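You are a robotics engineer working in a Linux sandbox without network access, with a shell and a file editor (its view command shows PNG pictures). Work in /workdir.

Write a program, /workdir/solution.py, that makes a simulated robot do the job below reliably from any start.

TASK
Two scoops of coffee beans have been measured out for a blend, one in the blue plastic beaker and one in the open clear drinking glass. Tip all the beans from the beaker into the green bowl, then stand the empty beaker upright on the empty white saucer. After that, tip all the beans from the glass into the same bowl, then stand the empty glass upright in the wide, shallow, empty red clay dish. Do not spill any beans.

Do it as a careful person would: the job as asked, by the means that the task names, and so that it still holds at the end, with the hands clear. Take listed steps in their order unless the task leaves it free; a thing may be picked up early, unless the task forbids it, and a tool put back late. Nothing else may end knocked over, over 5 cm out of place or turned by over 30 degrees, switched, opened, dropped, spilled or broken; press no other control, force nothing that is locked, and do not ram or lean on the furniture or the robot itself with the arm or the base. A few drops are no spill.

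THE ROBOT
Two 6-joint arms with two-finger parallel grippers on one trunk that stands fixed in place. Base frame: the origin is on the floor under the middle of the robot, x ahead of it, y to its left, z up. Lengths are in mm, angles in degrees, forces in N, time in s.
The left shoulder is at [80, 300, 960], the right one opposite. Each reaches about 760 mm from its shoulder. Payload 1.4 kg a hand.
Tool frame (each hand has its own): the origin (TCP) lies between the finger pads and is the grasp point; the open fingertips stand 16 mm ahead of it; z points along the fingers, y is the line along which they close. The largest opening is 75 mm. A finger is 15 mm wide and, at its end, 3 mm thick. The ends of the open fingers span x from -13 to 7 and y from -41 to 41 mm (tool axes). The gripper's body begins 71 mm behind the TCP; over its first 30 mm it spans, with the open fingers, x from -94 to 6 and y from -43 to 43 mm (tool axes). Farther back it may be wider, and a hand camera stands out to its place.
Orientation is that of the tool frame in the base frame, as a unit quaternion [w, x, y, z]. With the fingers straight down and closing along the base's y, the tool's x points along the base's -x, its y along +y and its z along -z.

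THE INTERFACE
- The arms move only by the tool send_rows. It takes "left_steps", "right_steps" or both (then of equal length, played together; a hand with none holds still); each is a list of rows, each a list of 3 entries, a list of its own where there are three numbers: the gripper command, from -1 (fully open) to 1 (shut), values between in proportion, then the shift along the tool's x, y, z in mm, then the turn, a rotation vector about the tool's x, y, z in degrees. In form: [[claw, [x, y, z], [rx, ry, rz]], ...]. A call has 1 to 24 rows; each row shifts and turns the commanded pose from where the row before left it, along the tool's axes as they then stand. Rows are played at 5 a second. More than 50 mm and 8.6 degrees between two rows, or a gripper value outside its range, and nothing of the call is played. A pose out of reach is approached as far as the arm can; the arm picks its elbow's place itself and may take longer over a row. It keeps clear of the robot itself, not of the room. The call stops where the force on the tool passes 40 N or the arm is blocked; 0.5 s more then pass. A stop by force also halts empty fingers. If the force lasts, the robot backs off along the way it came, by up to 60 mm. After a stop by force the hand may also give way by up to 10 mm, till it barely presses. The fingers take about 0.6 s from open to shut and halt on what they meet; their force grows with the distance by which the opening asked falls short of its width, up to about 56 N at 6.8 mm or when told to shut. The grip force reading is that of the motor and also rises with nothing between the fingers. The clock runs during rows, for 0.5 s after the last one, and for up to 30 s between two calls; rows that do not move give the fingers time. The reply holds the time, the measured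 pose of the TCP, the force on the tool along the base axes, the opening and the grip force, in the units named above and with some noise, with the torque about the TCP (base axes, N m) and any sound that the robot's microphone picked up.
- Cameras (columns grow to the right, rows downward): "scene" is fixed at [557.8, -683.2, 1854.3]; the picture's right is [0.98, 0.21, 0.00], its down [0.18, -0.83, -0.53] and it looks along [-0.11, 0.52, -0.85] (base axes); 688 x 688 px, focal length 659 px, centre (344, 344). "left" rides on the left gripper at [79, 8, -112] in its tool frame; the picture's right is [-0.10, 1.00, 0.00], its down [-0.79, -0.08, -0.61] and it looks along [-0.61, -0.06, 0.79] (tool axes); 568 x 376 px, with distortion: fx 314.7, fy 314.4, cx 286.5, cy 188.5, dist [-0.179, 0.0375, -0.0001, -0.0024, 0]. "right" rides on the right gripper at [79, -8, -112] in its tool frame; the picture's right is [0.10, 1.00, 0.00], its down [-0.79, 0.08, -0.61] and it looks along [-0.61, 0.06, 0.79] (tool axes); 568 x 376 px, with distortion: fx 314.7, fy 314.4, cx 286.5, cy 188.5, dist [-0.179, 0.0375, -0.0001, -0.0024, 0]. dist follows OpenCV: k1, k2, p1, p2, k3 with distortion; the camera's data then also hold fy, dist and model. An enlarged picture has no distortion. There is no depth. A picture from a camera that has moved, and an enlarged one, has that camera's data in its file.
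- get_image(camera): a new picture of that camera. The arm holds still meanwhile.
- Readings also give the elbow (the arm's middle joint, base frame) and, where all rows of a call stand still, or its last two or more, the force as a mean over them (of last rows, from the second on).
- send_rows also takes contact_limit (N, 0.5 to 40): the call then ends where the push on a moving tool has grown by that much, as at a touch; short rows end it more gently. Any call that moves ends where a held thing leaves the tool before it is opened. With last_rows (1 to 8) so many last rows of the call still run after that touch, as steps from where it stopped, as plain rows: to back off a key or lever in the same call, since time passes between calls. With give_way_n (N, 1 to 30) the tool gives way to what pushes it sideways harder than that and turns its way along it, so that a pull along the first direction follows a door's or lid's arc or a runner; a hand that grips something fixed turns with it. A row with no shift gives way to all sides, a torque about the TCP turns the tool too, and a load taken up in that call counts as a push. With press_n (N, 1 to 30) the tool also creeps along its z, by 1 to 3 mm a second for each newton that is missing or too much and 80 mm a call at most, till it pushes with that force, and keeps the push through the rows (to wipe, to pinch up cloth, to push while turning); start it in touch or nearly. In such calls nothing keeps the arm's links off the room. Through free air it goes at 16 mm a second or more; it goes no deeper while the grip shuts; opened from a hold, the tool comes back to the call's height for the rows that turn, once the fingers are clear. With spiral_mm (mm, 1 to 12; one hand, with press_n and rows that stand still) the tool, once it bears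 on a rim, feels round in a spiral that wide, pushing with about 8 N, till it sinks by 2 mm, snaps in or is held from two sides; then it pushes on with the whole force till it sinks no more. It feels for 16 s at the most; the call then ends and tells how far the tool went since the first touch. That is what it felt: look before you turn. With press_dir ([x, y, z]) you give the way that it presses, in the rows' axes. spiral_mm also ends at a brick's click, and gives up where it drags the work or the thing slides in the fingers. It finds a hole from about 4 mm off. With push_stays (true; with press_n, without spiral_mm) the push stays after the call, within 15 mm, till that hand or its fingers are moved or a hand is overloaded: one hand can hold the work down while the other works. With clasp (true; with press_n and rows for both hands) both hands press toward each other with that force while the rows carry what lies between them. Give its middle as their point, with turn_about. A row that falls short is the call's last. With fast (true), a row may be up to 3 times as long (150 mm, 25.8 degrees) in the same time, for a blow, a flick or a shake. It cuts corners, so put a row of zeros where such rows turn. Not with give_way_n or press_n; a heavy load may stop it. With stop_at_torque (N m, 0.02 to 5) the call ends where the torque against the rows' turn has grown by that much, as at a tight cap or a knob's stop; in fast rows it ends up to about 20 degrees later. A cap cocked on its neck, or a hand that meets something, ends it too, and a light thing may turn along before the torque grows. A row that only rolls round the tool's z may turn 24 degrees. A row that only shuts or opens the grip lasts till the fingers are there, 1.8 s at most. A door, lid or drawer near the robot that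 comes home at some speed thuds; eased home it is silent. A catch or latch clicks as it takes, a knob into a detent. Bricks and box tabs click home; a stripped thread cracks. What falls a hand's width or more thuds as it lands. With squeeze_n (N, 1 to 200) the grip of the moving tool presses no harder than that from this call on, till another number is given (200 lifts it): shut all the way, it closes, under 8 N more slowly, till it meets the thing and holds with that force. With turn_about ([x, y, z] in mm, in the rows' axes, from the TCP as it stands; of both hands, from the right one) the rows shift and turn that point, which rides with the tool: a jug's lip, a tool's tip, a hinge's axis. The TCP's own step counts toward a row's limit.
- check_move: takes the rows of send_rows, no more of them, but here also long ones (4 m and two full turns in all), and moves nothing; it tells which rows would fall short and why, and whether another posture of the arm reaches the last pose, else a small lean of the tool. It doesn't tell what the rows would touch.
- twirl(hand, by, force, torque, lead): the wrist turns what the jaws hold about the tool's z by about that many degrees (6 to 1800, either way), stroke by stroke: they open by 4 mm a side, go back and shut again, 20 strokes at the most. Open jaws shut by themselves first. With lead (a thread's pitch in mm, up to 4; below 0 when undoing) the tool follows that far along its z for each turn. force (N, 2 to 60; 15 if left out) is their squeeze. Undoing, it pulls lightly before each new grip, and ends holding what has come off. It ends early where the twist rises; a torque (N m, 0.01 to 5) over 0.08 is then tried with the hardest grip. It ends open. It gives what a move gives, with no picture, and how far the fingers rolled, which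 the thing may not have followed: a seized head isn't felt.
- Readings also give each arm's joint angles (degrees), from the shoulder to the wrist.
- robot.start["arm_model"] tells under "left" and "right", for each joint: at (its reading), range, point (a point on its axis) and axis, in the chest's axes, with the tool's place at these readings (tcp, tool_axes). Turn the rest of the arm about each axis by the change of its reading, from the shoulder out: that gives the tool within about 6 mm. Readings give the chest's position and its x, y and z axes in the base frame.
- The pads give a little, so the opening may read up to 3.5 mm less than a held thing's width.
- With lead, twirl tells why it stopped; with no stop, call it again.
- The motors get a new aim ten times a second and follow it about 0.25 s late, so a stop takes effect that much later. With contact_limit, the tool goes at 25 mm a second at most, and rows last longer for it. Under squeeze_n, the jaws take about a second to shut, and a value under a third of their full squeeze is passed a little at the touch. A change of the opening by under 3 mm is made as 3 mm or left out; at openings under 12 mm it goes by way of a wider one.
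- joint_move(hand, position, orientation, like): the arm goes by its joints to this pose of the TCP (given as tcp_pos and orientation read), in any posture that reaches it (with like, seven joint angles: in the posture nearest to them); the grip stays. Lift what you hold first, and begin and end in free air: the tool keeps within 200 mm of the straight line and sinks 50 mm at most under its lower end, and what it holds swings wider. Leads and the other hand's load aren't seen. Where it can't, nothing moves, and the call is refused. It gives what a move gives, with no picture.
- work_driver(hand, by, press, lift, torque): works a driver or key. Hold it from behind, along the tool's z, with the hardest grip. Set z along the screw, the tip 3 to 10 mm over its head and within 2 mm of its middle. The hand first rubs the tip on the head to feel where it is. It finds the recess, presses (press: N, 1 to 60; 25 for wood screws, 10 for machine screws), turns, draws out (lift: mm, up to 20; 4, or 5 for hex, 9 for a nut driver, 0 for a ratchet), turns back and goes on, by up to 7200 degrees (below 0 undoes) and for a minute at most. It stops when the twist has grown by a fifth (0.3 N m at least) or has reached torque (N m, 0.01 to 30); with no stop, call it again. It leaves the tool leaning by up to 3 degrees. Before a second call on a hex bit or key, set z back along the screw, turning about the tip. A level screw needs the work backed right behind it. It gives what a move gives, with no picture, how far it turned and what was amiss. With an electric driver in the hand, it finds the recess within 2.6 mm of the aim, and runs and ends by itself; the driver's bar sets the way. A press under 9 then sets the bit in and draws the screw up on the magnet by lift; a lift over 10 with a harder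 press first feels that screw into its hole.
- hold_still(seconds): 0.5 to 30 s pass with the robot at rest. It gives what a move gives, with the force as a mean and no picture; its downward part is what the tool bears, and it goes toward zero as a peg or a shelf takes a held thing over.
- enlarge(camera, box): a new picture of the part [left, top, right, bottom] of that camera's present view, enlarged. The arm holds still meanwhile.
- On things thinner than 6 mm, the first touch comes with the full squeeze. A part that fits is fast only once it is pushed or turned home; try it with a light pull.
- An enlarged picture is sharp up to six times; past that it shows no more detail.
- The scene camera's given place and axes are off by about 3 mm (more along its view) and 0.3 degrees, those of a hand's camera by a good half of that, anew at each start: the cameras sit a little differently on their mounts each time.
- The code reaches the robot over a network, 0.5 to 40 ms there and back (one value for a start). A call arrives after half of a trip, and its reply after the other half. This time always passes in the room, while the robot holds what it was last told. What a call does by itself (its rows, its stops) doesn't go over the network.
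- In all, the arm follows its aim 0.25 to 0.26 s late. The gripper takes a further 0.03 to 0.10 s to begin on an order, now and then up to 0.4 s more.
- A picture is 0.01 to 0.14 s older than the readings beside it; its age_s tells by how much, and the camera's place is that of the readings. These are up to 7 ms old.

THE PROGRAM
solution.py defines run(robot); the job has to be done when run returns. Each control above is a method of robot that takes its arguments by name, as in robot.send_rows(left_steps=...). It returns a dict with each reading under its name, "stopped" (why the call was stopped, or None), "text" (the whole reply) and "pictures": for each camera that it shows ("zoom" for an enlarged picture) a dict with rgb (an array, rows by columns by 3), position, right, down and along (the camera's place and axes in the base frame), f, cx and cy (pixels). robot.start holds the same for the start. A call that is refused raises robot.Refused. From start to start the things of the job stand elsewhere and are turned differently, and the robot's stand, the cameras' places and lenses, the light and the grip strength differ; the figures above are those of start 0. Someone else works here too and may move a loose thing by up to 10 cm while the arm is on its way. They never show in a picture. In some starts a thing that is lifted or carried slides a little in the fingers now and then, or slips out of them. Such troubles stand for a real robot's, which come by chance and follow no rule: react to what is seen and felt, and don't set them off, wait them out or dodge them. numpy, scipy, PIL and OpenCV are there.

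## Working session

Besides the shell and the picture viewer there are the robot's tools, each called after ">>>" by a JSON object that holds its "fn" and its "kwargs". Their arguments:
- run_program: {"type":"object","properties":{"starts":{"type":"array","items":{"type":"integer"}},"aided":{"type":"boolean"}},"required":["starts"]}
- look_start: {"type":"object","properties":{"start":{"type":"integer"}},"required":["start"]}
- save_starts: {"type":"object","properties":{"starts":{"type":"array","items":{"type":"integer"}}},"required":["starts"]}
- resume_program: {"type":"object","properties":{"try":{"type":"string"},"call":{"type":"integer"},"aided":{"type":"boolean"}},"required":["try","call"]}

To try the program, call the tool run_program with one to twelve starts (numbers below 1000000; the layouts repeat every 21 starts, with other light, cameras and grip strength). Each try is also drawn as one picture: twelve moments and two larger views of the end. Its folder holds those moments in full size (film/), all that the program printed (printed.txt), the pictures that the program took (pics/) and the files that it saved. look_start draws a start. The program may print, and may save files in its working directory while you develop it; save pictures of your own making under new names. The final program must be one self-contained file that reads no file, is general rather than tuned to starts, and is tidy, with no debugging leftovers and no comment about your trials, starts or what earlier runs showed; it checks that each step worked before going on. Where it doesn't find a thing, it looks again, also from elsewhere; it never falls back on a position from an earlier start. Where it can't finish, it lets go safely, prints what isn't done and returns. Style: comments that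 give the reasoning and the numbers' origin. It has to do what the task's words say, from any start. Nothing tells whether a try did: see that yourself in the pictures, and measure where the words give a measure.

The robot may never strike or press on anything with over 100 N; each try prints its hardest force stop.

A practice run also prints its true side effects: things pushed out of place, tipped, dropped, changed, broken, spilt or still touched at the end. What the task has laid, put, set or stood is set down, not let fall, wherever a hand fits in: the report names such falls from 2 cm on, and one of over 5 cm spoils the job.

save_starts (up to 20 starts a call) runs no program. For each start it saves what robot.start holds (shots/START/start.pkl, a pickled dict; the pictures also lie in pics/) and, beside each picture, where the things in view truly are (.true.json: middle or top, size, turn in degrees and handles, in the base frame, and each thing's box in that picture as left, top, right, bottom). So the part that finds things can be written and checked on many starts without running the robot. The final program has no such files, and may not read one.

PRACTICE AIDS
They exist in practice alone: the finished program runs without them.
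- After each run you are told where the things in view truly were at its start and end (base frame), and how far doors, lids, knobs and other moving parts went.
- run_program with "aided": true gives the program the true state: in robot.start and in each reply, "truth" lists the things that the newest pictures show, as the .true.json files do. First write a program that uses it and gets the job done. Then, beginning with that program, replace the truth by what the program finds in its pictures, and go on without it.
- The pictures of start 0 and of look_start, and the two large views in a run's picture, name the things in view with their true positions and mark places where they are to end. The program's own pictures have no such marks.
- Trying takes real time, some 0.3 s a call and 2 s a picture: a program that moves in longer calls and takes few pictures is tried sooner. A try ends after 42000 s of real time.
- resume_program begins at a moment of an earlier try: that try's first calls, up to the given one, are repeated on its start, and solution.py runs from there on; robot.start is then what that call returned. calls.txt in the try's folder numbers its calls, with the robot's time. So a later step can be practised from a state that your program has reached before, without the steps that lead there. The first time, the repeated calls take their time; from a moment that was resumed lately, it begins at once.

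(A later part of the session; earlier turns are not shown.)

View /workdir/dev/m1.png

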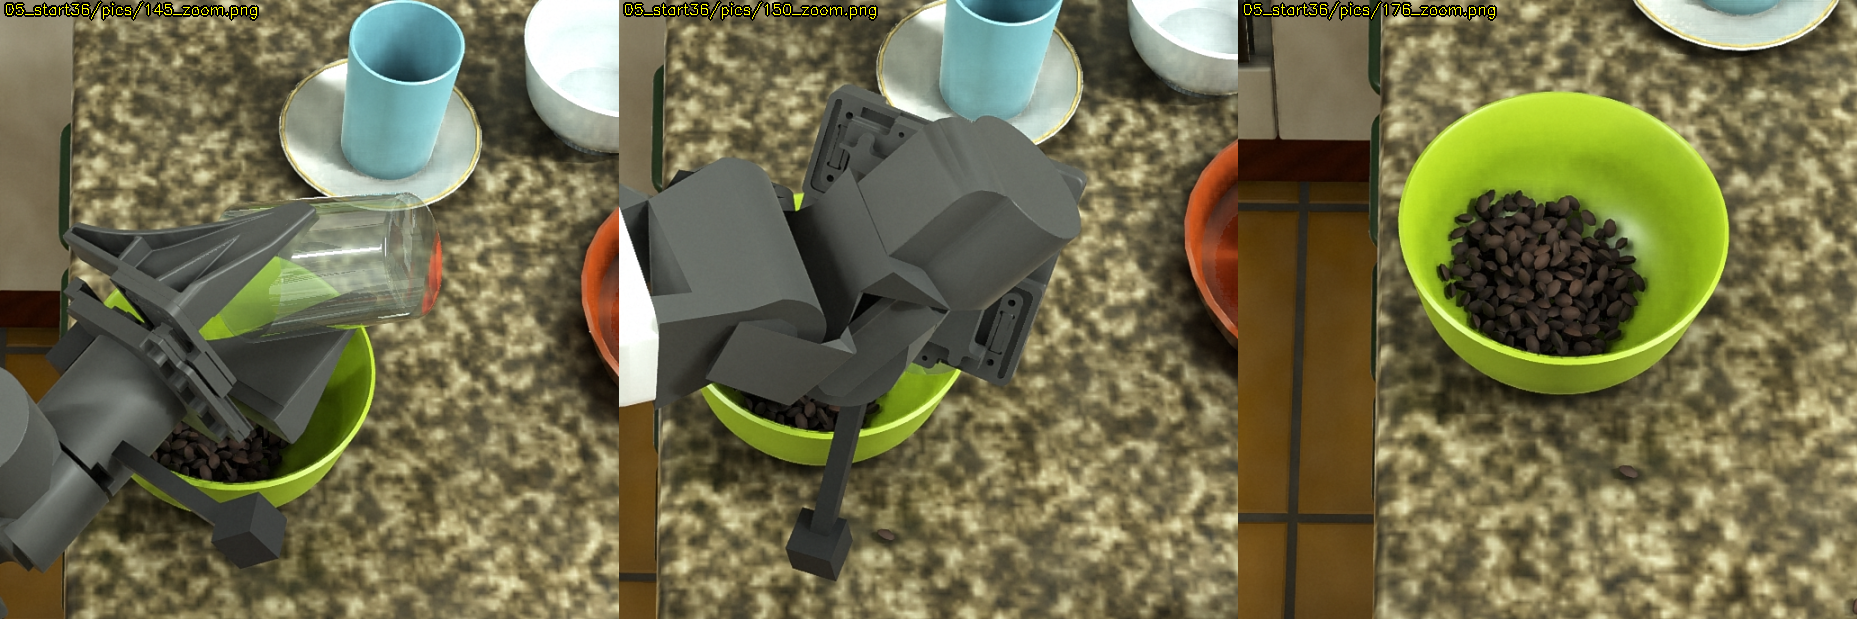

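View /workdir/dev/m2.png

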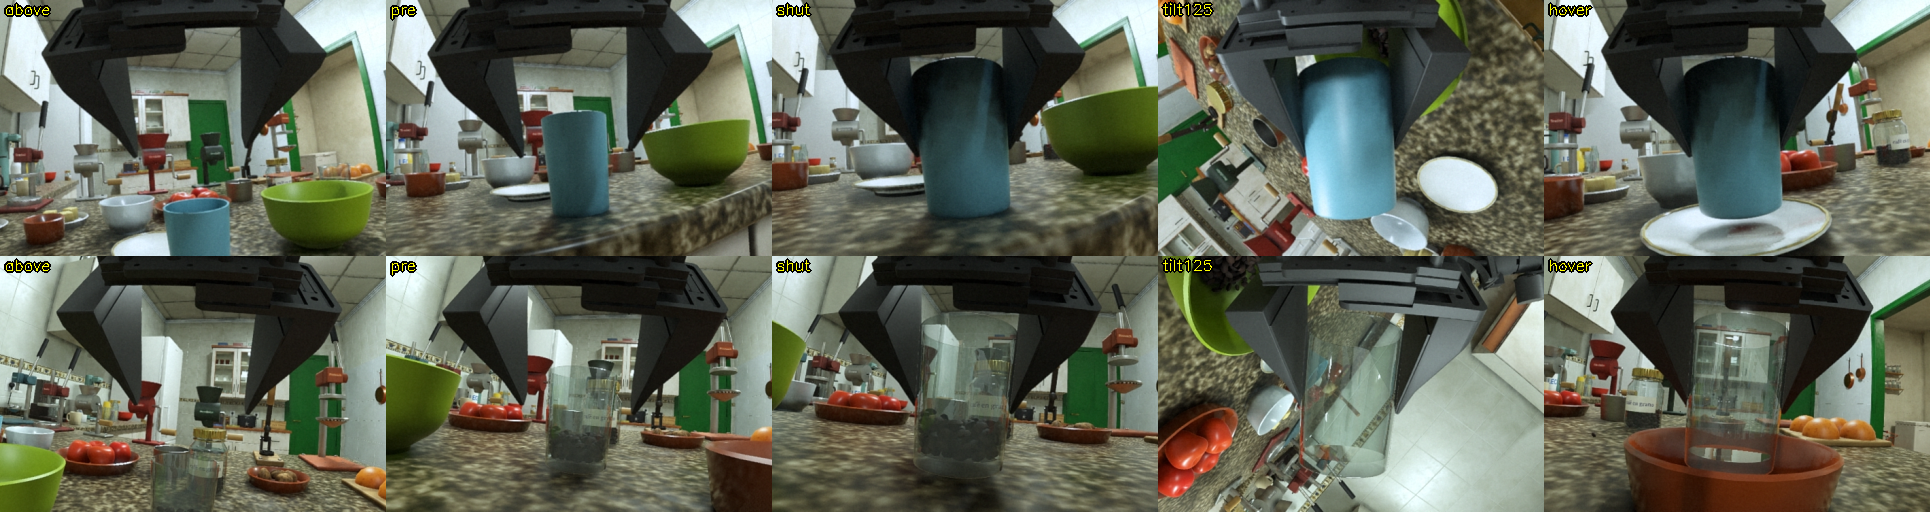

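```bash
cd /workdir && ls && cat src/a_base.py && cat src/dbg.py
```

```text
dev
pics
runs
shots
solution.py
src
start0
"""Tip the beans from the beaker and the glass into the bowl, and stand each cup in its place.

The scene camera finds the things by their outlines. The arms' readings can be centimetres off,
so each hand is calibrated against the scene camera through the granite's speckle, which both
cameras see. A cup is taken from the side and poured by rolling the wrist about the cup's lip.
Lengths are in mm and angles in degrees, in the base frame as the scene camera sees it.
"""
import copy
import itertools
from collections import namedtuple

import cv2
import numpy as np
from scipy.optimize import least_squares, minimize
from scipy.spatial.transform import Rotation

UP = np.array([0.0, 0.0, 1.0])
COUNTER = 900.0  # height of the worktop


class Trouble(Exception):
    """A step cannot be carried out."""


# ---------------------------------------------------------------- geometry

def unit(v):
    return v / np.linalg.norm(v, axis=-1, keepdims=True)


def rot(vector):
    """Rotation matrices from rotation vectors."""
    vector = np.asarray(vector, float)
    flat = Rotation.from_rotvec(vector.reshape(-1, 3), degrees=True).as_matrix()
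    return flat.reshape(vector.shape + (3,))


def about(axis, angle):
    return rot(np.asarray(angle, float)[..., None] * axis)


def rotvec(matrix):
    return Rotation.from_matrix(matrix).as_rotvec(degrees=True)


def apply(matrix, v):
    return np.einsum('...ij,...j->...i', matrix, v)


def angle_about(axis, a, b):
    """The signed turn about axis that takes the direction a to b."""
    return np.degrees(np.arctan2(np.cross(a, b) @ axis, (a * b).sum(-1) - (a @ axis) * (b @ axis)))


def angle_between(a, b):
    return np.degrees(np.arccos(np.clip((unit(a) * unit(b)).sum(-1), -1, 1)))


def heading(azimuth):
    return about(UP, azimuth)[..., 0]


def azimuth_of(v):
    return np.degrees(np.arctan2(v[..., 1], v[..., 0]))


def hand_axes(azimuth, pitch):
    """Tool axes with the fingers pitched below the level and the camera underneath them.
    The last joint's range rules out the camera on top."""
    return about(UP, azimuth) @ about(np.array([0.0, 1.0, 0.0]), 90 + np.asarray(pitch))


# ---------------------------------------------------------------- pictures

class View:
    """A picture with its camera: place p and axes R (right, down, along)."""

    def __init__(self, picture):
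        self.rgb = np.ascontiguousarray(picture['rgb'])
        self.size = np.array(self.rgb.shape[1::-1])
        self.p = np.array(picture['position'], float)
        axes = np.column_stack([picture['right'], picture['down'], picture['along']])
        self.R = Rotation.from_matrix(axes).as_matrix()
        self.f = np.array([picture['f'], picture.get('fy', picture['f'])])
        self.centre = np.array([picture['cx'], picture['cy']]) - 0.5  # to pixel indices
        self.dist = np.array(picture.get('dist', np.zeros(5)), float)

    def placed(self, p, R):
        other = copy.copy(self)
        other.p, other.R = p, R
        return other

    def _distort(self, xy):
        if not self.dist.any():
            return xy
        k1, k2, p1, p2, k3 = self.dist
        x, y = np.clip(xy[..., 0], -3, 3), np.clip(xy[..., 1], -3, 3)
        r2 = x * x + y * y
        gain = 1 + r2 * (k1 + r2 * (k2 + r2 * k3))
        return np.stack([x * gain + 2 * p1 * x * y + p2 * (r2 + 2 * x * x),
                         y * gain + 2 * p2 * x * y + p1 * (r2 + 2 * y * y)], -1)

    def project(self, points):
        local = (points - self.p) @ self.R
        xy = local[..., :2] / np.maximum(local[..., 2:], 1e-3)
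        return self._distort(xy) * self.f + self.centre

    def rays(self, pixels):
        xy = seen = (pixels - self.centre) / self.f
        for _ in range(12):
            xy = xy + seen - self._distort(xy)
        return np.concatenate([xy, np.ones_like(xy[..., :1])], -1) @ self.R.T

    def on_counter(self, pixels):
        rays = self.rays(pixels)
        return self.p + rays * (COUNTER - self.p[2]) / np.minimum(rays[..., 2:], -1e-6)

    def inside(self, pixels):
        return ((pixels > 2) & (pixels < self.size - 3)).all(-1)

    def scale(self, point):
        """Pixels per mm at a point."""
        return self.f[0] / max((point - self.p) @ self.R[:, 2], 50.0)


def sample(image, pixels):
    flat = np.clip(pixels, -1e4, 1e4).astype(np.float32).reshape(-1, pixels.shape[-2], 2)
    values = cv2.remap(image, flat, None, cv2.INTER_LINEAR)
    return values.reshape(pixels.shape[:-1] + image.shape[2:])


def blur(image, sigma):
    return cv2.GaussianBlur(image, (0, 0), sigma)


def grey(rgb):
    return cv2.cvtColor(rgb, cv2.COLOR_RGB2GRAY).astype(np.float32)


def speckle(image):
    """The fine pattern of a grey picture, freed of lighting and contrast."""
    detail = blur(image, 0.9) - blur(image, 4)
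    return detail / np.sqrt(blur(detail * detail, 6) + 4)


class CounterMap:
    """The granite's pattern from above, made of scene pictures; a hand camera is located on it."""
    CORNER = np.array([300.0, -750.0])  # with CELLS, covers all that the hands' cameras see well
    CELLS = (560, 1000)
    STEP = 1.5  # the speckles are 5 to 10 mm across
    HALF = 14  # half of a matched patch in pixels: a dozen speckles

    def __init__(self, views):
        x, y = np.meshgrid(*(c + self.STEP * np.arange(n) for c, n in zip(self.CORNER, self.CELLS)))
        points = np.stack([x, y, np.full_like(x, COUNTER)], -1)
        self.image = np.zeros(x.shape, np.float32)  # 0 stands for unseen
        for view in views:
            pixels = view.project(points)
            seen = view.inside(pixels)
            self.image[seen] = sample(grey(view.rgb), pixels)[seen] + 1

    def _matches(self, view, pattern, reach):
        """Points of the counter, and the pixels at which they really show."""
        half, (width, height) = self.HALF, view.size
        points = view.on_counter(np.stack(np.meshgrid(np.arange(width), np.arange(height)), -1))
        drawn = sample(self.image, (points[..., :2] - self.CORNER) / self.STEP)
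        # Seen flatter than about 13 degrees the pattern is smeared.
        usable = (drawn > 0) & (np.linalg.norm(points - view.p, axis=-1) < 4.5 * (view.p[2] - COUNTER))
        usable = cv2.erode(usable.astype(np.uint8), np.ones((half + 1, half + 1), np.uint8))
        drawn, padded = speckle(drawn), np.pad(pattern, reach)
        found = []
        for y, x in itertools.product(range(half, height - half, half), range(half, width - half, half)):
            if not usable[y, x]:
                continue
            patch = drawn[y - half:y + half + 1, x - half:x + half + 1]
            window = padded[y - half:y + half + 1 + 2 * reach, x - half:x + half + 1 + 2 * reach]
            likeness = cv2.matchTemplate(window, patch, cv2.TM_CCOEFF_NORMED)
            _, best, _, (i, j) = cv2.minMaxLoc(likeness)
            if best > 0.45 and 0 < i < 2 * reach and 0 < j < 2 * reach:
                du, dv = ((c - a) / (4 * b - 2 * a - 2 * c + 1e-9)
                          for a, b, c in (likeness[j, i - 1:i + 2], likeness[j - 1:j + 2, i]))
                found.append([*points[y, x], x + i - reach + du, y + j - reach + dv])
        return np.hsplit(np.reshape(found, (-1, 5)), [3])

    def locate(self, view, reach):
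        """The view at its true pose with that pose's covariance, or None. The view's given pose
        may be wrong by reach pixels."""
        pattern = speckle(grey(view.rgb))
        for window, tolerance in ((reach, 4), (10, 2), (4, 1)):
            points, pixels = self._matches(view, pattern, window)
            if len(points) < 20:
                return None
            flat = (view.rays(pixels) @ view.R)[:, :2] * view.f
            _, agree = cv2.findHomography(points[:, :2], flat, cv2.RANSAC, tolerance, maxIters=20000)
            if agree is None or agree.sum() < 20:  # overlapping patches agree by chance up to a dozen
                return None
            points, pixels = points[agree.ravel() > 0], pixels[agree.ravel() > 0]

            def shifted(x, view=view):
                return view.placed(view.p + x[:3], rot(x[3:]) @ view.R)

            fit = least_squares(lambda x: np.r_[(shifted(x).project(points) - pixels).ravel(), x / 30],
                                np.zeros(6), loss='soft_l1', f_scale=0.5)
            view = shifted(fit.x)
        return view, np.linalg.inv(fit.jac.T @ fit.jac) * 0.6 ** 2  # 0.6 pixels of matching noise

import time, pickle  #DBG
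np.set_printoptions(precision=1, suppress=True, linewidth=250)  #DBG
def log(*a):  #DBG
    with open('log.txt', 'a') as f: print(*[round(float(x), 2) if isinstance(x, (float, np.floating)) else x for x in a], file=f)  #DBG
```

```bash
cd /workdir && cat src/c_arm.py && cat dev/p3.py
```

```text
# ---------------------------------------------------------------- the arms

JOINTS = [0, 1, 3, 4, 5, 6]  # the third of the seven listed joints is a dummy
OPEN, SHUT = -1.0, 1.0


class Chain:
    """An arm's nominal kinematics. Both directions take whole arrays of postures or poses."""

    def __init__(self, start, side):
        model = start['arm_model'][side]
        chest, origin = np.array(start['chest axes']), np.array(start['chest position'])
        self.at = np.array(model['at'])[JOINTS]
        self.low, self.high = np.array(model['range'])[JOINTS].T
        self.points = np.array(model['point'])[JOINTS] @ chest + origin
        self.axes = unit(np.array(model['axis'])[JOINTS] @ chest)
        self.tcp = np.array(model['tcp']) @ chest + origin
        self.R = Rotation.from_matrix((np.array(model['tool_axes']) @ chest).T).as_matrix()
        # The last two axes cross in the wrist point.
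        self.wrist = self.points[5] + self.axes[5] * ((self.points[4] - self.points[5]) @ self.axes[5])

    def forward(self, q):
        """The TCP, the tool's axes and the joints' places."""
        R, shift, places = np.eye(3), np.zeros(q.shape[:-1] + (3,)), []
        for i, (point, axis) in enumerate(zip(self.points, self.axes)):
            places.append(apply(R, point) + shift)
            R = R @ about(axis, q[..., i] - self.at[i])
            shift = places[-1] - apply(R, point)
        return apply(R, self.tcp) + shift, R @ self.R, np.stack(places, -2)

    def inverse(self, p, R):
        """The elbow-up posture; the elbow comes out straight where the pose is too far away."""
        base, shoulder, elbow, knuckle = self.points[:4]
        hinge, last = self.axes[1], self.axes[5] * np.sign(self.axes[5] @ self.R[:, 2])
        turn = R @ self.R.T
        wrist = p + apply(turn, self.wrist - self.tcp)
        swing = angle_about(self.axes[0], self.wrist - base, wrist - base)
        undo = about(self.axes[0], -swing)
        wrist, turn = base + apply(undo, wrist - base), undo @ turn
        pitch = angle_about(hinge, last, apply(turn, last))
        span = wrist - apply(about(hinge, pitch), self.wrist - knuckle) - shoulder
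        upper, fore = np.linalg.norm(elbow - shoulder), np.linalg.norm(knuckle - elbow)
        bend = np.arccos(np.clip(((span ** 2).sum(-1) - upper ** 2 - fore ** 2) / (2 * upper * fore), -1, 1))
        lift = (angle_about(hinge, elbow - shoulder, span)
                - np.degrees(np.arctan2(fore * np.sin(bend), upper + fore * np.cos(bend))))
        bend = np.degrees(bend) - angle_about(hinge, elbow - shoulder, knuckle - elbow)
        turn = about(hinge, -pitch) @ turn
        yaw = angle_about(self.axes[4], last, apply(turn, last))
        turn = about(self.axes[4], -yaw) @ turn
        roll = angle_about(self.axes[5], self.R[:, 0], apply(turn, self.R[:, 0]))
        return self.at + np.stack([swing, lift, bend, pitch - lift - bend, yaw, roll], -1)

    def slack(self, q):
        """Degrees left to the nearest joint limit. Below 40 degrees the elbow is too near straight
        (14 degrees) for the calibration to hold."""
        low = np.maximum(self.low, [-360, -360, 40, -360, -360, -360])
        return np.minimum(q - low, self.high - q).min(-1)


class Arm:
    """One arm: what its readings truly mean, and its moves. Postures are joint readings; poses
    are true ones."""
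    # What is calibrated, with its usual value and spread as measured with the hands' cameras:
    # six joint offsets, a shift and a tilt of the whole arm, the sag of two wrist joints under
    # a level hand, and a shift and a turn of the camera on its mount.
    USUAL = np.r_[np.zeros(11), 1.1, 0.5, np.zeros(6)]
    SPREAD = np.array([0.5, 0.5, 0.5, 4, 4, 4, 20, 10, 10, 0.5, 0.5, 0.4, 0.3, 1.7, 1.7, 1.7, 0.17, 0.17, 0.17])
    LEFT_OVER = np.diag([0.8, 0.8, 0.8, 0.15, 0.15, 0.15]) ** 2  # what this model leaves unexplained

    def __init__(self, robot, side):
        self.robot, self.side = robot, side
        self.chain = Chain(robot.start, side)
        self.reading = robot.start
        self.claw = OPEN
        self.errors = self.USUAL.copy()
        self.sightings = []
        self.aim = self.chain.forward(self.q)[:2]  # the pose last commanded, as it would be read
        camera = View(robot.start['pictures'][side])
        self.mount = (camera.p - self.aim[0]) @ self.aim[1], self.aim[1].T @ camera.R

    @property
    def q(self):
        return np.array(self.reading[self.side + '_joint angles'])[JOINTS]

    @property
    def opening(self):
        return self.reading[self.side + '_opening']

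    def _sag(self, q, errors):
        """The hand's weight bends the two wrist joints by its lever about each."""
        _, R, places = self.chain.forward(q)
        hinge = apply(about(self.chain.axes[0], q[..., 0] - self.chain.at[0]), self.chain.axes[1])
        yaw_axis = apply(R @ self.chain.R.T @ about(self.chain.axes[5], self.chain.at[5] - q[..., 5]),
                         self.chain.axes[4])
        moment = np.cross(UP, R[..., 2])
        sag = np.zeros(q.shape)
        sag[..., 3] = errors[11] * (moment * hinge).sum(-1)
        sag[..., 4] = errors[12] * (moment * yaw_axis).sum(-1)
        return sag

    def pose(self, q=None, errors=None):
        """The true TCP, tool axes and joint places in a posture (the present one by default)."""
        q = self.q if q is None else q
        errors = self.errors if errors is None else errors
        p, R, places = self.chain.forward(q + errors[:6] + self._sag(q, errors))
        tilt, base = rot([*errors[9:11], 0]), self.chain.points[0]
        shift = base - tilt @ base + errors[6:9]
        return p @ tilt.T + shift, tilt @ R, places @ tilt.T + shift

    def posture(self, p, R):
        """The posture that truly gives a pose, and its slack to the arm's limits in degrees."""
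        tilt, base = rot([*self.errors[9:11], 0]), self.chain.points[0]
        q = self.chain.inverse((p - base - self.errors[6:9]) @ tilt + base, tilt.T @ R) - self.errors[:6]
        q = q - self._sag(q, self.errors)
        # The real elbow must be able to span the distance as well as the one that is read.
        return q, np.minimum(self.chain.slack(q), self.chain.inverse(p, R)[..., 2] - 35)

    def _camera(self, q, errors):
        p, R, _ = self.pose(q, errors)
        return p + apply(R, self.mount[0] + errors[13:16]), R @ rot(errors[16:19]) @ self.mount[1]

    def place_view(self, view):
        """A picture of this hand's camera, put at the camera's true pose."""
        return view.placed(*self._camera(self.q, self.errors))

    def look(self, counter):
        """A new picture of this hand's camera. Where it shows enough granite, the calibration is
        renewed with it."""
        view = View(self.robot.get_image(camera=self.side)['pictures'][self.side])
        # Uncalibrated, the picture is up to 12 degrees or 70 pixels from where it is expected.
        located = counter.locate(self.place_view(view), 20 if self.sightings else 75)
        if located:
            was = self.place_view(view); log('  sight', self.side, self.q, 'innov', located[0].p - was.p, rotvec(located[0].R @ was.R.T), 'sd', np.sqrt(np.diag(located[1])))  #DBG
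            weight = np.linalg.inv(np.linalg.cholesky(located[1] + self.LEFT_OVER))
            self.sightings.append((self.q, located[0].p, located[0].R, weight))
            q, seen_p, seen_R, weights = map(np.array, zip(*self.sightings))

            def misfit(errors):
                p, R = self._camera(q, errors)
                off = np.hstack([seen_p - p, rotvec(seen_R @ R.transpose(0, 2, 1))])
                return np.r_[apply(weights, off).ravel(), (errors - self.USUAL) / self.SPREAD]

            self.errors = least_squares(misfit, self.errors, x_scale=self.SPREAD, loss='soft_l1', f_scale=3).x
        else: log('  sight', self.side, self.q, 'FAILED')  #DBG
        return self.place_view(view)

    def _send(self, poses, **options):
        """Command poses (as they would be read), one a row. True if nothing stopped them."""
        for first in range(0, len(poses), 24):
            rows = []
            for p, R in poses[first:first + 24]:
                rows.append([self.claw, ((p - self.aim[0]) @ self.aim[1]).tolist(),
                             rotvec(self.aim[1].T @ R).tolist()])
                self.aim = p, R
            self.reading = self.robot.send_rows(**{self.side + '_steps': rows}, **options)
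            _p, _R, _ = self.chain.forward(self.q); log('   ', self.side[0], 't', self.reading['clock'], 'n', len(rows), 'at', self.pose()[0], 'lag', _p - self.aim[0], rotvec(_R @ self.aim[1].T), 'q', self.q, 'F', self.reading[self.side + '_ft_force'], 'op', self.opening, self.reading[self.side + '_grip_force'], self.reading['stopped'] or '', [l for l in self.reading['text'].split('\n') if not l.startswith(('left_', 'right_', 'chest', 'clock', 'left joints', 'right joints'))] or '')  #DBG
            if self.reading['stopped']:
                self.aim = self.chain.forward(self.q)[:2]
                return False
        return True

    def play(self, postures, mm=25.0, degrees=6.0, **options):
        """Go through postures by the joints, by at most so many mm and degrees a row."""
        q = np.vstack([self.chain.inverse(*self.aim), postures])
        q = np.vstack([np.linspace(a, b, 10, endpoint=False) for a, b in zip(q, q[1:])] + [q[-1]])
        p, R, _ = self.chain.forward(q)
        cost = np.maximum(np.linalg.norm(np.diff(p, axis=0), axis=1) / mm,
                          np.linalg.norm(rotvec(R[1:] @ R[:-1].transpose(0, 2, 1)), axis=1) / degrees)
        along = np.r_[0, np.cumsum(cost + 1e-9)]
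        # Shorter rows at both ends keep the soft arm from swinging.
        rows = np.cumsum(np.r_[0.3, 0.7, np.ones(max(0, int(np.ceil(along[-1])) - 2)), 0.7, 0.3])
        steps = np.column_stack([np.interp(rows * along[-1] / rows[-1], along, joint) for joint in q.T])
        return self._send(list(zip(*self.chain.forward(steps)[:2])), **options)

    def settle(self, q, tolerance=1.0):
        """Friction and load leave the arm short of its aim: aim beyond it until it reads q."""
        goal = self.chain.forward(q)[0]
        for _ in range(4):
            miss = goal - self.chain.forward(self.q)[0]
            # More than 25 mm of lead would mean that the arm bears on something.
            if np.linalg.norm(miss) < tolerance or np.linalg.norm(self.aim[0] + miss - goal) > 25:
                return
            self._send([(self.aim[0] + 0.8 * miss, self.aim[1])])

    def grip(self, claw, rows=2, **options):
        self.claw = claw
        self._send([self.aim] * rows, **options)

def outline(profile,foot,axis,eye):
    pr=np.array(profile,float);e=eye-foot;eh=e@axis;u=e-eh*axis;rho=np.linalg.norm(u);u=u/rho;w=np.cross(axis,u)
    rad=lambda a:np.outer(np.cos(a),u)+np.outer(np.sin(a),w)
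    a=np.linspace(0,2*np.pi,60,endpoint=False)
    P=[foot+pr[-1,0]*rad(a)+pr[-1,1]*axis];T=[rad(a+np.pi/2)]
    for k,((r0,h0),(r1,h1)) in enumerate(zip(pr,pr[1:])):
        sl=(r1-r0)/(h1-h0);c=(r0-sl*(h0-eh))/rho
        if abs(c)>=1: continue
        phi=np.arccos(c);h=np.arange(h0+2,h1,4.)
        for d in rad(np.array([phi,-phi])):
            P.append(foot+np.outer(r0+sl*(h-h0),d)+np.outer(h,axis));T.append(np.tile(unit(axis+sl*d),(len(h),1)))
        if k==0:
            a=np.linspace(-phi,phi,20);P.append(foot+r0*rad(a)+h0*axis);T.append(rad(a+np.pi/2))
    return np.vstack(P),np.vstack(T)
def edge_field(v,px,soft):
    im=blur(np.sqrt(v.rgb.astype(np.float32))*16,0.9)
    gx,gy=cv2.Sobel(im,-1,1,0)/8,cv2.Sobel(im,-1,0,1)/8
    e=(gx*gx+gy*gy).sum(-1);n=e+blur(e,3*px)+6
    return blur(np.dstack([(gx*gx-gy*gy).sum(-1)/n,(2*gx*gy).sum(-1)/n]),soft*px)
def support(v,F,P,T):
    uv=v.project(P);t=v.project(P+T)-uv;tx,ty=t[...,0],t[...,1]
    f=sample(F,uv)
    return (f[...,0]*(ty*ty-tx*tx)-2*f[...,1]*tx*ty)/(tx*tx+ty*ty+1e-9)
SH={'tooth mug':[(27,0),(32,90)],'juice glass':[(29,0),(34,90)],'green bowl':[(75,75)],'saucer':[(59,15)],'clay dish':[(68,36)]}
def run(robot):
    sc=View(robot.start['pictures']['scene']);rec=[]
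    def zoom(P,half):
        u=sc.project(np.array(P,float));half=int(min(344,half*sc.scale(np.array(P))));u,v=np.clip(u,half,688-half).astype(int).tolist()
        r=robot.enlarge(camera='scene',box=[u-half,v-half,u+half,v+half]);zoom.truth={t['name']:t for t in r['truth']}
        return View(r['pictures']['zoom'])
    def line(A,p,R,**k):
        p0,R0,_=A.pose(A.chain.inverse(*A.aim));s=np.linspace(0,1,9)[1:,None]
        q,sl=A.posture(p0+s*(p-p0),rot(s*rotvec(R@R0.T))@R0)
        if sl.min()<2: log('slack',sl)
        A.play(q,**k);return q[-1]
    arms=[(Arm(robot,'left'),1),(Arm(robot,'right'),-1)]
    for A,y in arms:
        p,R,_=A.pose();line(A,p+[-40,0,80],R);line(A,np.array([290,300*y,1020]),hand_axes(0,50))
    M=CounterMap([View(robot.get_image(camera='scene')['pictures']['scene'])]+[zoom([640,y,900],300) for y in (-280,180)])
    T={t['name']:t for t in robot.start['truth']};X={}
    for n,pr in SH.items():
        c=np.r_[T[n]['centre'][:2],900];v=zoom(T[n]['centre'],110);P,Tn=outline(pr,c,UP,v.p);F=edge_field(v,v.scale(c),0.8)
        g=np.arange(-16,16.1,.7);d=np.stack([*np.meshgrid(g,g),np.zeros((len(g),)*2)],-1).reshape(-1,1,3)
        s=support(v,F,P+d,Tn).mean(1);X[n]=c+d[s.argmax(),0];log(n,X[n]-c,s.max())
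    bowl=X['green bowl']
    for (A,y),cup,seat,floor,betas,lift in zip(arms,('tooth mug','juice glass'),('saucer','clay dish'),(4,6),BETAS,LIFTS):
        def look(tag):
            v=A.look(M);rec.append((tag,A.side,v.__dict__,A.pose(),A.opening));return v
        def state(tag):
            p,R,_=A.pose();zoom(p-30*UP,150);t=zoom.truth.get(cup)
            log('STATE',tag,t and ((np.array(t['centre'])+X[cup]-np.r_[T[cup]['centre'][:2],900]-p)@R,t['tilt'],t['centre'],t['foot_top_z']),A.opening)
        for p,R in (([430,250*y,1090],hand_axes(-8*y,55)),([540,170*y,1150],hand_axes(-15*y,20)@rot([0,0,85*y])),([520,250*y,1150],hand_axes(10*y,20)@rot([0,0,-85*y]))):
            A.play([A.posture(np.array(p,float),R)[0]],mm=35,degrees=8);look('cal')
        log('errors',A.errors)
        c=X[cup];az=azimuth_of(c-A.chain.points[0]);R=hand_axes(az,TH);f=heading(az);g=c+HG*UP-4*f
        A.play([A.posture(g-70*f+100*UP,R)[0]],degrees=8);look('above')
        A.settle(line(A,g-65*f+15*UP,R));look('pre')
        A.settle(line(A,g,R,mm=10));look('in');state('in')
        A.grip(SHUT,3,squeeze_n=25);look('shut');state('shut')
        p,R,_=A.pose();foot,axis=(c-p)@R,UP@R
        line(A,g+105*UP,R,mm=12);look('lifted');state('lifted')
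        best=None;rad=azimuth_of(bowl-A.chain.points[0]);tau=np.arange(0,131,5.)
        for beta in betas:
            for a in rad+y*np.arange(-80,20,3.):
                d=heading(a+beta*y);Q=about(np.cross(UP,d),tau);R0=hand_axes(a,TH)
                lip=bowl-22*d+np.outer(76+lift+np.interp(tau,[0,40,75],[110-lift,60-lift*.6,0]),UP)
                q,sl=A.posture(lip-apply(Q,R0@(foot+90*axis)+32*d),Q@R0)
                if best is None or sl.min()>best[0]: best=sl.min(),beta,a-rad,q
        log('pour',best[:3]);q=best[3]
        A.play([q[0]],mm=18);look('bowl')
        i0=0
        for t in (60,75,85,95,105,115,125):
            i=t//5;A.play(q[i0+1:i+1],mm=12,degrees=5 if t<=60 else 2);i0=i;state(f'tilt{t}')
            if t in (60,95,125): look(f'tilt{t}')
        A.play(q[:i0][::-1]);look('back');state('back')
        s=X[seat];az=azimuth_of(s-A.chain.points[0]);R=hand_axes(az,TH);f=heading(az);g=s+floor*UP-R@foot
        A.play([A.posture(g+100*UP,R)[0]]);A.settle(line(A,g+15*UP,R,mm=15));look('hover');state('hover')
        for k in range(8):
            A._send([(A.aim[0]-3*UP,A.aim[1])])
        state('down');A.grip(OPEN,3);state('open')
        line(A,g-70*f+15*UP,R,mm=10);look('after');line(A,g-90*f+110*UP,R);line(A,np.array([290,300*y,1040]),hand_axes(0,45));log('errors',A.errors)
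    zoom(bowl,150);pickle.dump(rec,open('rec.pkl','wb'))
TH=30;HG=50;BETAS=((-45,-50),(-90,-95));LIFTS=(42,62)
```

```bash
cd /workdir && cat dev/t8.py && cat dev/t11.py && cat dev/mont.py && ls dev runs runs/005_start36
```

```text
from vis0 import *
np.set_printoptions(precision=0,suppress=True,linewidth=200)
k=Kin(pickle.load(open('shots/0/start.pkl','rb')),'left')
def balls(op):
    h=op/2;B=[]
    for s in (1,-1):
        for a,b,n in (((-2,h+2,10,6),(-3,h+18,-63,10),7),((-2,h+2,10,6),(-52,h+13,-38,9),6),((-52,h+13,-38,9),(-86,h+18,-64,10),4),((-3,h+18,-63,10),(-86,h+18,-64,10),7)):
            B+=list(np.linspace(a,b,n)*[1,s,1,1])
    B+=[(x,y,-76,15) for x in (-80,-44,-8) for y in (-30,-10,10,30)]
    B+=[(-44,0,z,31) for z in (-105,-130,-155,-170)]+[(x,0,-116,12) for x in (0,20,40,60)]+[(87,8,-122,19)]
    return np.array(B,float)
B=balls(62)
def clear(P,r,bowl):
    d=np.linalg.norm(P[:,:2]-bowl,axis=1)-75;h=P[:,2]-976
    return min((np.where((d>0)&(h>0),np.hypot(d,h),np.maximum(d,h))-r).min(),(P[:,2]-r-940).min())
for th in (30,38):
 for bowl in ([465,-74],[560,-12],[647,-65]):
  for tau in (125,):
    print('theta',th,'bowl',bowl,'tau',tau,' cols: heading rel. radial',list(range(-80,81,16)))
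    rad=np.degrees(np.arctan2(bowl[1]-300,bowl[0]-60))
    for beta in (0,-15,-30,-45,-60,-75,-90):
        row=[]
        for da in range(-80,81,16):
            az=rad+da;psi=np.radians(az+beta);d=np.array([np.cos(psi),np.sin(psi),0]);R0=tool_R(az,th,180)
            lip=np.r_[bowl,976+12]-d*20;off=-(32*d+38*UP);q=[-rad,10,100,0,90,0];m=99;c=99
            for t in np.linspace(40,tau,6):
                Q=rot(np.cross(UP,d)*t);p=lip+Q@off+UP*max(0,90-t)*0.6;R=Q@R0
                q,e=k.ik(p,R,q,lim=False);m=min(m,(q-k.rng[:,0]).min(),(k.rng[:,1]-q).min(),99 if e<1 else -99)
                c=min(c,clear(p+B[:,:3]@R.T,B[:,3],bowl))
            row.append('%3d/%3d'%(m,c) if m>-10 else '   .   ')
        print('%4d'%beta,' '.join(row))
exec(open('src/a_base.py').read()+open('src/dbg.py').read()+open('src/c_arm.py').read())
class Rb: pass
r=Rb();r.start=pickle.load(open(f'shots/0/start.pkl','rb'));A=Arm(r,'left')
for th in (25,30,36):
 for bowl in ([465,-74],[600,-20],[647,-65]):
  rad=azimuth_of(np.array(bowl)-[60,300]);print('theta',th,bowl)
  for tau in (110,120,130):
    row=[]
    for beta in range(-20,-121,-10):
        az=rad+np.arange(-90,60,2.);d=heading(az+beta);Q=rot(np.cross(UP,d)*tau)
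        p=np.r_[bowl,976+35]-20*d-apply(Q,32*d+40*UP);q,sl=A.posture(p,Q@hand_axes(az,th));i=sl.argmax()
        row.append('%d:%3d@%3d'%(beta,sl[i],az[i]-rad) if sl[i]>0 else '%d:   .   '%beta)
    print('  ',tau,' '.join(row))
import sys,cv2,numpy as np
def mont(files,out,cols,scale=1.0,labels=None):
    ims=[]
    for i,f in enumerate(files):
        im=cv2.imread(f) if isinstance(f,str) else f.copy()
        if scale!=1: im=cv2.resize(im,None,fx=scale,fy=scale,interpolation=cv2.INTER_AREA)
        lab=labels[i] if labels else (f[-28:] if isinstance(f,str) else str(i))
        cv2.putText(im,lab,(4,14),0,0.5,(0,0,0),3);cv2.putText(im,lab,(4,14),0,0.5,(0,255,255),1)
        ims.append(im)
    h=max(i.shape[0] for i in ims);w=max(i.shape[1] for i in ims)
    rows=-(-len(ims)//cols)
    M=np.zeros((rows*h,cols*w,3),np.uint8)
    for i,im in enumerate(ims): M[i//cols*h:i//cols*h+im.shape[0],i%cols*w:i%cols*w+im.shape[1]]=im
    cv2.imwrite(out,M)
if __name__=='__main__':
    mont(sys.argv[4:],sys.argv[1],int(sys.argv[2]),float(sys.argv[3]))
dev:
edge.py
kin.py
loc.py
loc1.pkl
m1.png
m2.png
mont.py
p1.py
p2.py
p3.py
probe_lib.py
summ.py
t1.py
t10.py
t11.py
t2.py
t3.py
t4.py
t5.py
t6.py
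t7.py
t8.py
t9.py
vis0.py

runs:
003_start0
004_start0
004_start24
004_start9
005_start36

runs/005_start36:
calls.txt
film
film.png
log.txt
pics
printed.txt
rec.pkl
solution.py
```

```bash
cd /workdir && ls runs/005_start36/pics | grep png | tr '\n' ' ' && grep -E "STATE|pour" runs/005_start36/log.txt && cat runs/005_start36/printed.txt | tail -30
```

```text
000_left.png 000_right.png 000_scene.png 006_scene.png 007_zoom.png 008_zoom.png 009_zoom.png 010_zoom.png 011_zoom.png 012_zoom.png 013_zoom.png 015_left.png 018_left.png 022_left.png 024_left.png 029_left.png 032_left.png 033_zoom.png 036_left.png 037_zoom.png 039_left.png 040_zoom.png 043_left.png 046_zoom.png 047_left.png 049_zoom.png 052_zoom.png 054_zoom.png 055_left.png 057_zoom.png 060_zoom.png 062_zoom.png 063_left.png 066_left.png 067_zoom.png 075_left.png 076_zoom.png 086_zoom.png 088_zoom.png 091_left.png 096_right.png 099_right.png 103_right.png 105_right.png 110_right.png 117_right.png 118_zoom.png 120_right.png 121_zoom.png 123_right.png 124_zoom.png 127_right.png 130_zoom.png 131_right.png 133_zoom.png 135_zoom.png 138_zoom.png 139_right.png 141_zoom.png 143_zoom.png 145_zoom.png 146_right.png 149_right.png 150_zoom.png 158_right.png 159_zoom.png 168_zoom.png 171_zoom.png 173_right.png 176_zoom.png STATE in (array([1.8, 0.2, 6.6]), 0, [518.0, 154.0, 945.0], [900.0, 990.0]) 75.0
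STATE shut (array([ 1.8, -0.2,  5.9]), 0, [518.0, 154.0, 945.0], [900.0, 990.0]) 60.3
STATE lifted (array([ 1.8, -0.3,  7. ]), 2, [517.0, 154.0, 1035.0], [988.0, 1081.0]) 60.3
pour (np.float64(-4.261447513052417), -50, np.float64(-26.0))
STATE tilt60 (array([ 3.2, -0.2,  8.1]), 59, [558.0, 45.0, 1035.0], [984.0, 1086.0]) 60.3
STATE tilt75 (array([ 2.3, -0.4,  7. ]), 74, [558.0, 43.0, 1033.0], [989.0, 1076.0]) 60.1
STATE tilt85 (array([ 2.2, -1.1,  7. ]), 84, [557.0, 40.0, 1040.0], [1004.0, 1077.0]) 60.1
STATE tilt95 (array([ 2. , -1.3,  6.9]), 95, [556.0, 34.0, 1047.0], [1011.0, 1082.0]) 60.1
STATE tilt105 (array([ 1.1, -1. ,  6.3]), 105, [555.0, 28.0, 1056.0], [1014.0, 1099.0]) 60.1
STATE tilt115 (array([ 2.5, -0.9,  6.5]), 115, [553.0, 20.0, 1054.0], [1006.0, 1102.0]) 60.1
STATE tilt125 (array([ 1.5, -1.5,  6.3]), 126, [551.0, 10.0, 1054.0], [1002.0, 1106.0]) 60.1
STATE back (array([ 1.2, -1.7,  7.7]), 2, [550.0, 19.0, 1028.0], [982.0, 1075.0]) 60.1
STATE hover (array([ 1.6, -1.9,  6.5]), 0, [634.0, 178.0, 964.0], [919.0, 1009.0]) 60.1
STATE down (array([ 1.3, -1.1,  6.6]), 1, [638.0, 178.0, 950.0], [905.0, 996.0]) 60.1
STATE open (array([ 1.8, -2.5,  6.3]), 0, [638.0, 178.0, 950.0], [905.0, 995.0]) 75.0
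STATE in (array([ 1.2, -0.3,  5.9]), 0, [620.0, -200.0, 945.0], [900.0, 990.0]) 75.0
STATE shut (array([2.7, 0.3, 6. ]), 0, [620.0, -200.0, 945.0], [900.0, 990.0]) 63.4
STATE lifted (array([3.1, 0.3, 6.8]), 4, [615.0, -201.0, 1022.0], [974.0, 1070.0]) 63.4
pour (np.float64(1.470459104742524), -95, np.float64(35.0))
STATE tilt60 (array([ 2.3, -0.7,  6. ]), 55, [605.0, -58.0, 1024.0], [963.0, 1084.0]) 63.4
STATE tilt75 (array([ 1.5, -0.9,  5.6]), 71, [603.0, -56.0, 1039.0], [984.0, 1094.0]) 63.3
STATE tilt85 (array([ 1.8, -2.4,  4.8]), 82, [599.0, -55.0, 1053.0], [1004.0, 1101.0]) 63.3
STATE tilt95 (array([ 2.3, -2.6,  5.8]), 91, [597.0, -52.0, 1060.0], [1016.0, 1103.0]) 63.3
STATE tilt105 (array([ 2.4, -1.3,  6.2]), 101, [592.0, -49.0, 1067.0], [1016.0, 1117.0]) 63.3
STATE tilt115 (array([ 1.7, -1.4,  5.7]), 112, [584.0, -45.0, 1075.0], [1019.0, 1131.0]) 63.3
STATE tilt125 (array([-0.3, -1.3,  6.9]), 122, [574.0, -38.0, 1076.0], [1016.0, 1136.0]) 63.3
STATE back (array([3. , 4.1, 7.6]), 2, [581.0, -47.0, 1036.0], [990.0, 1082.0]) 63.3
STATE hover (array([2.2, 1.4, 6.2]), 2, [540.0, -358.0, 966.0], [920.0, 1013.0]) 63.3
STATE down (array([1.4, 0.7, 5.5]), 1, [542.0, -359.0, 950.0], [904.0, 996.0]) 63.3
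STATE open (array([5.8, 1.5, 4.5]), 0, [541.0, -358.0, 949.0], [904.0, 994.0]) 75.0
```

View /workdir/start0/pics/000_scene.png

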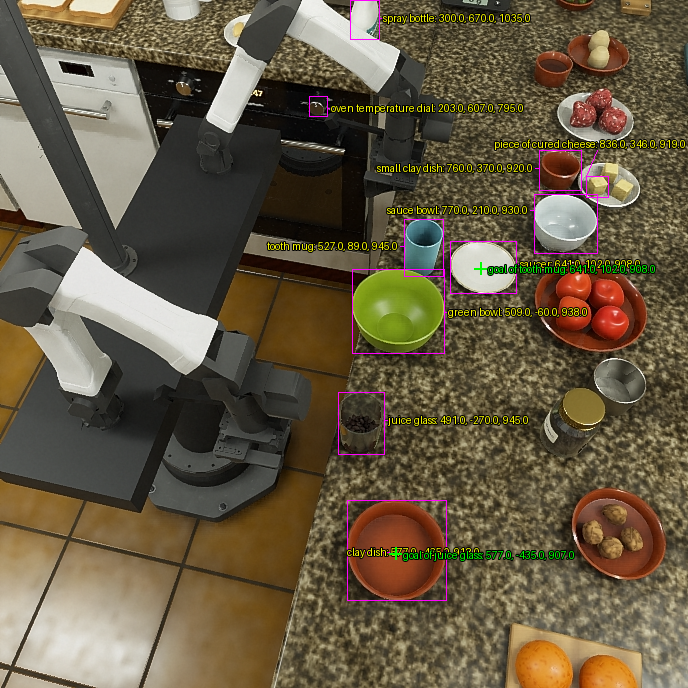

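```bash
cd /workdir && P=runs/005_start36/pics && python3 dev/mont.py dev/m1.png 3 0.66 $P/138_zoom.png $P/141_zoom.png $P/143_zoom.png $P/145_zoom.png $P/150_zoom.png $P/176_zoom.png && python3 dev/mont.py dev/m2.png 3 0.66 $P/052_zoom.png $P/054_zoom.png $P/057_zoom.png $P/060_zoom.png $P/062_zoom.png $P/067_zoom.png
```

```text
(no output)
```

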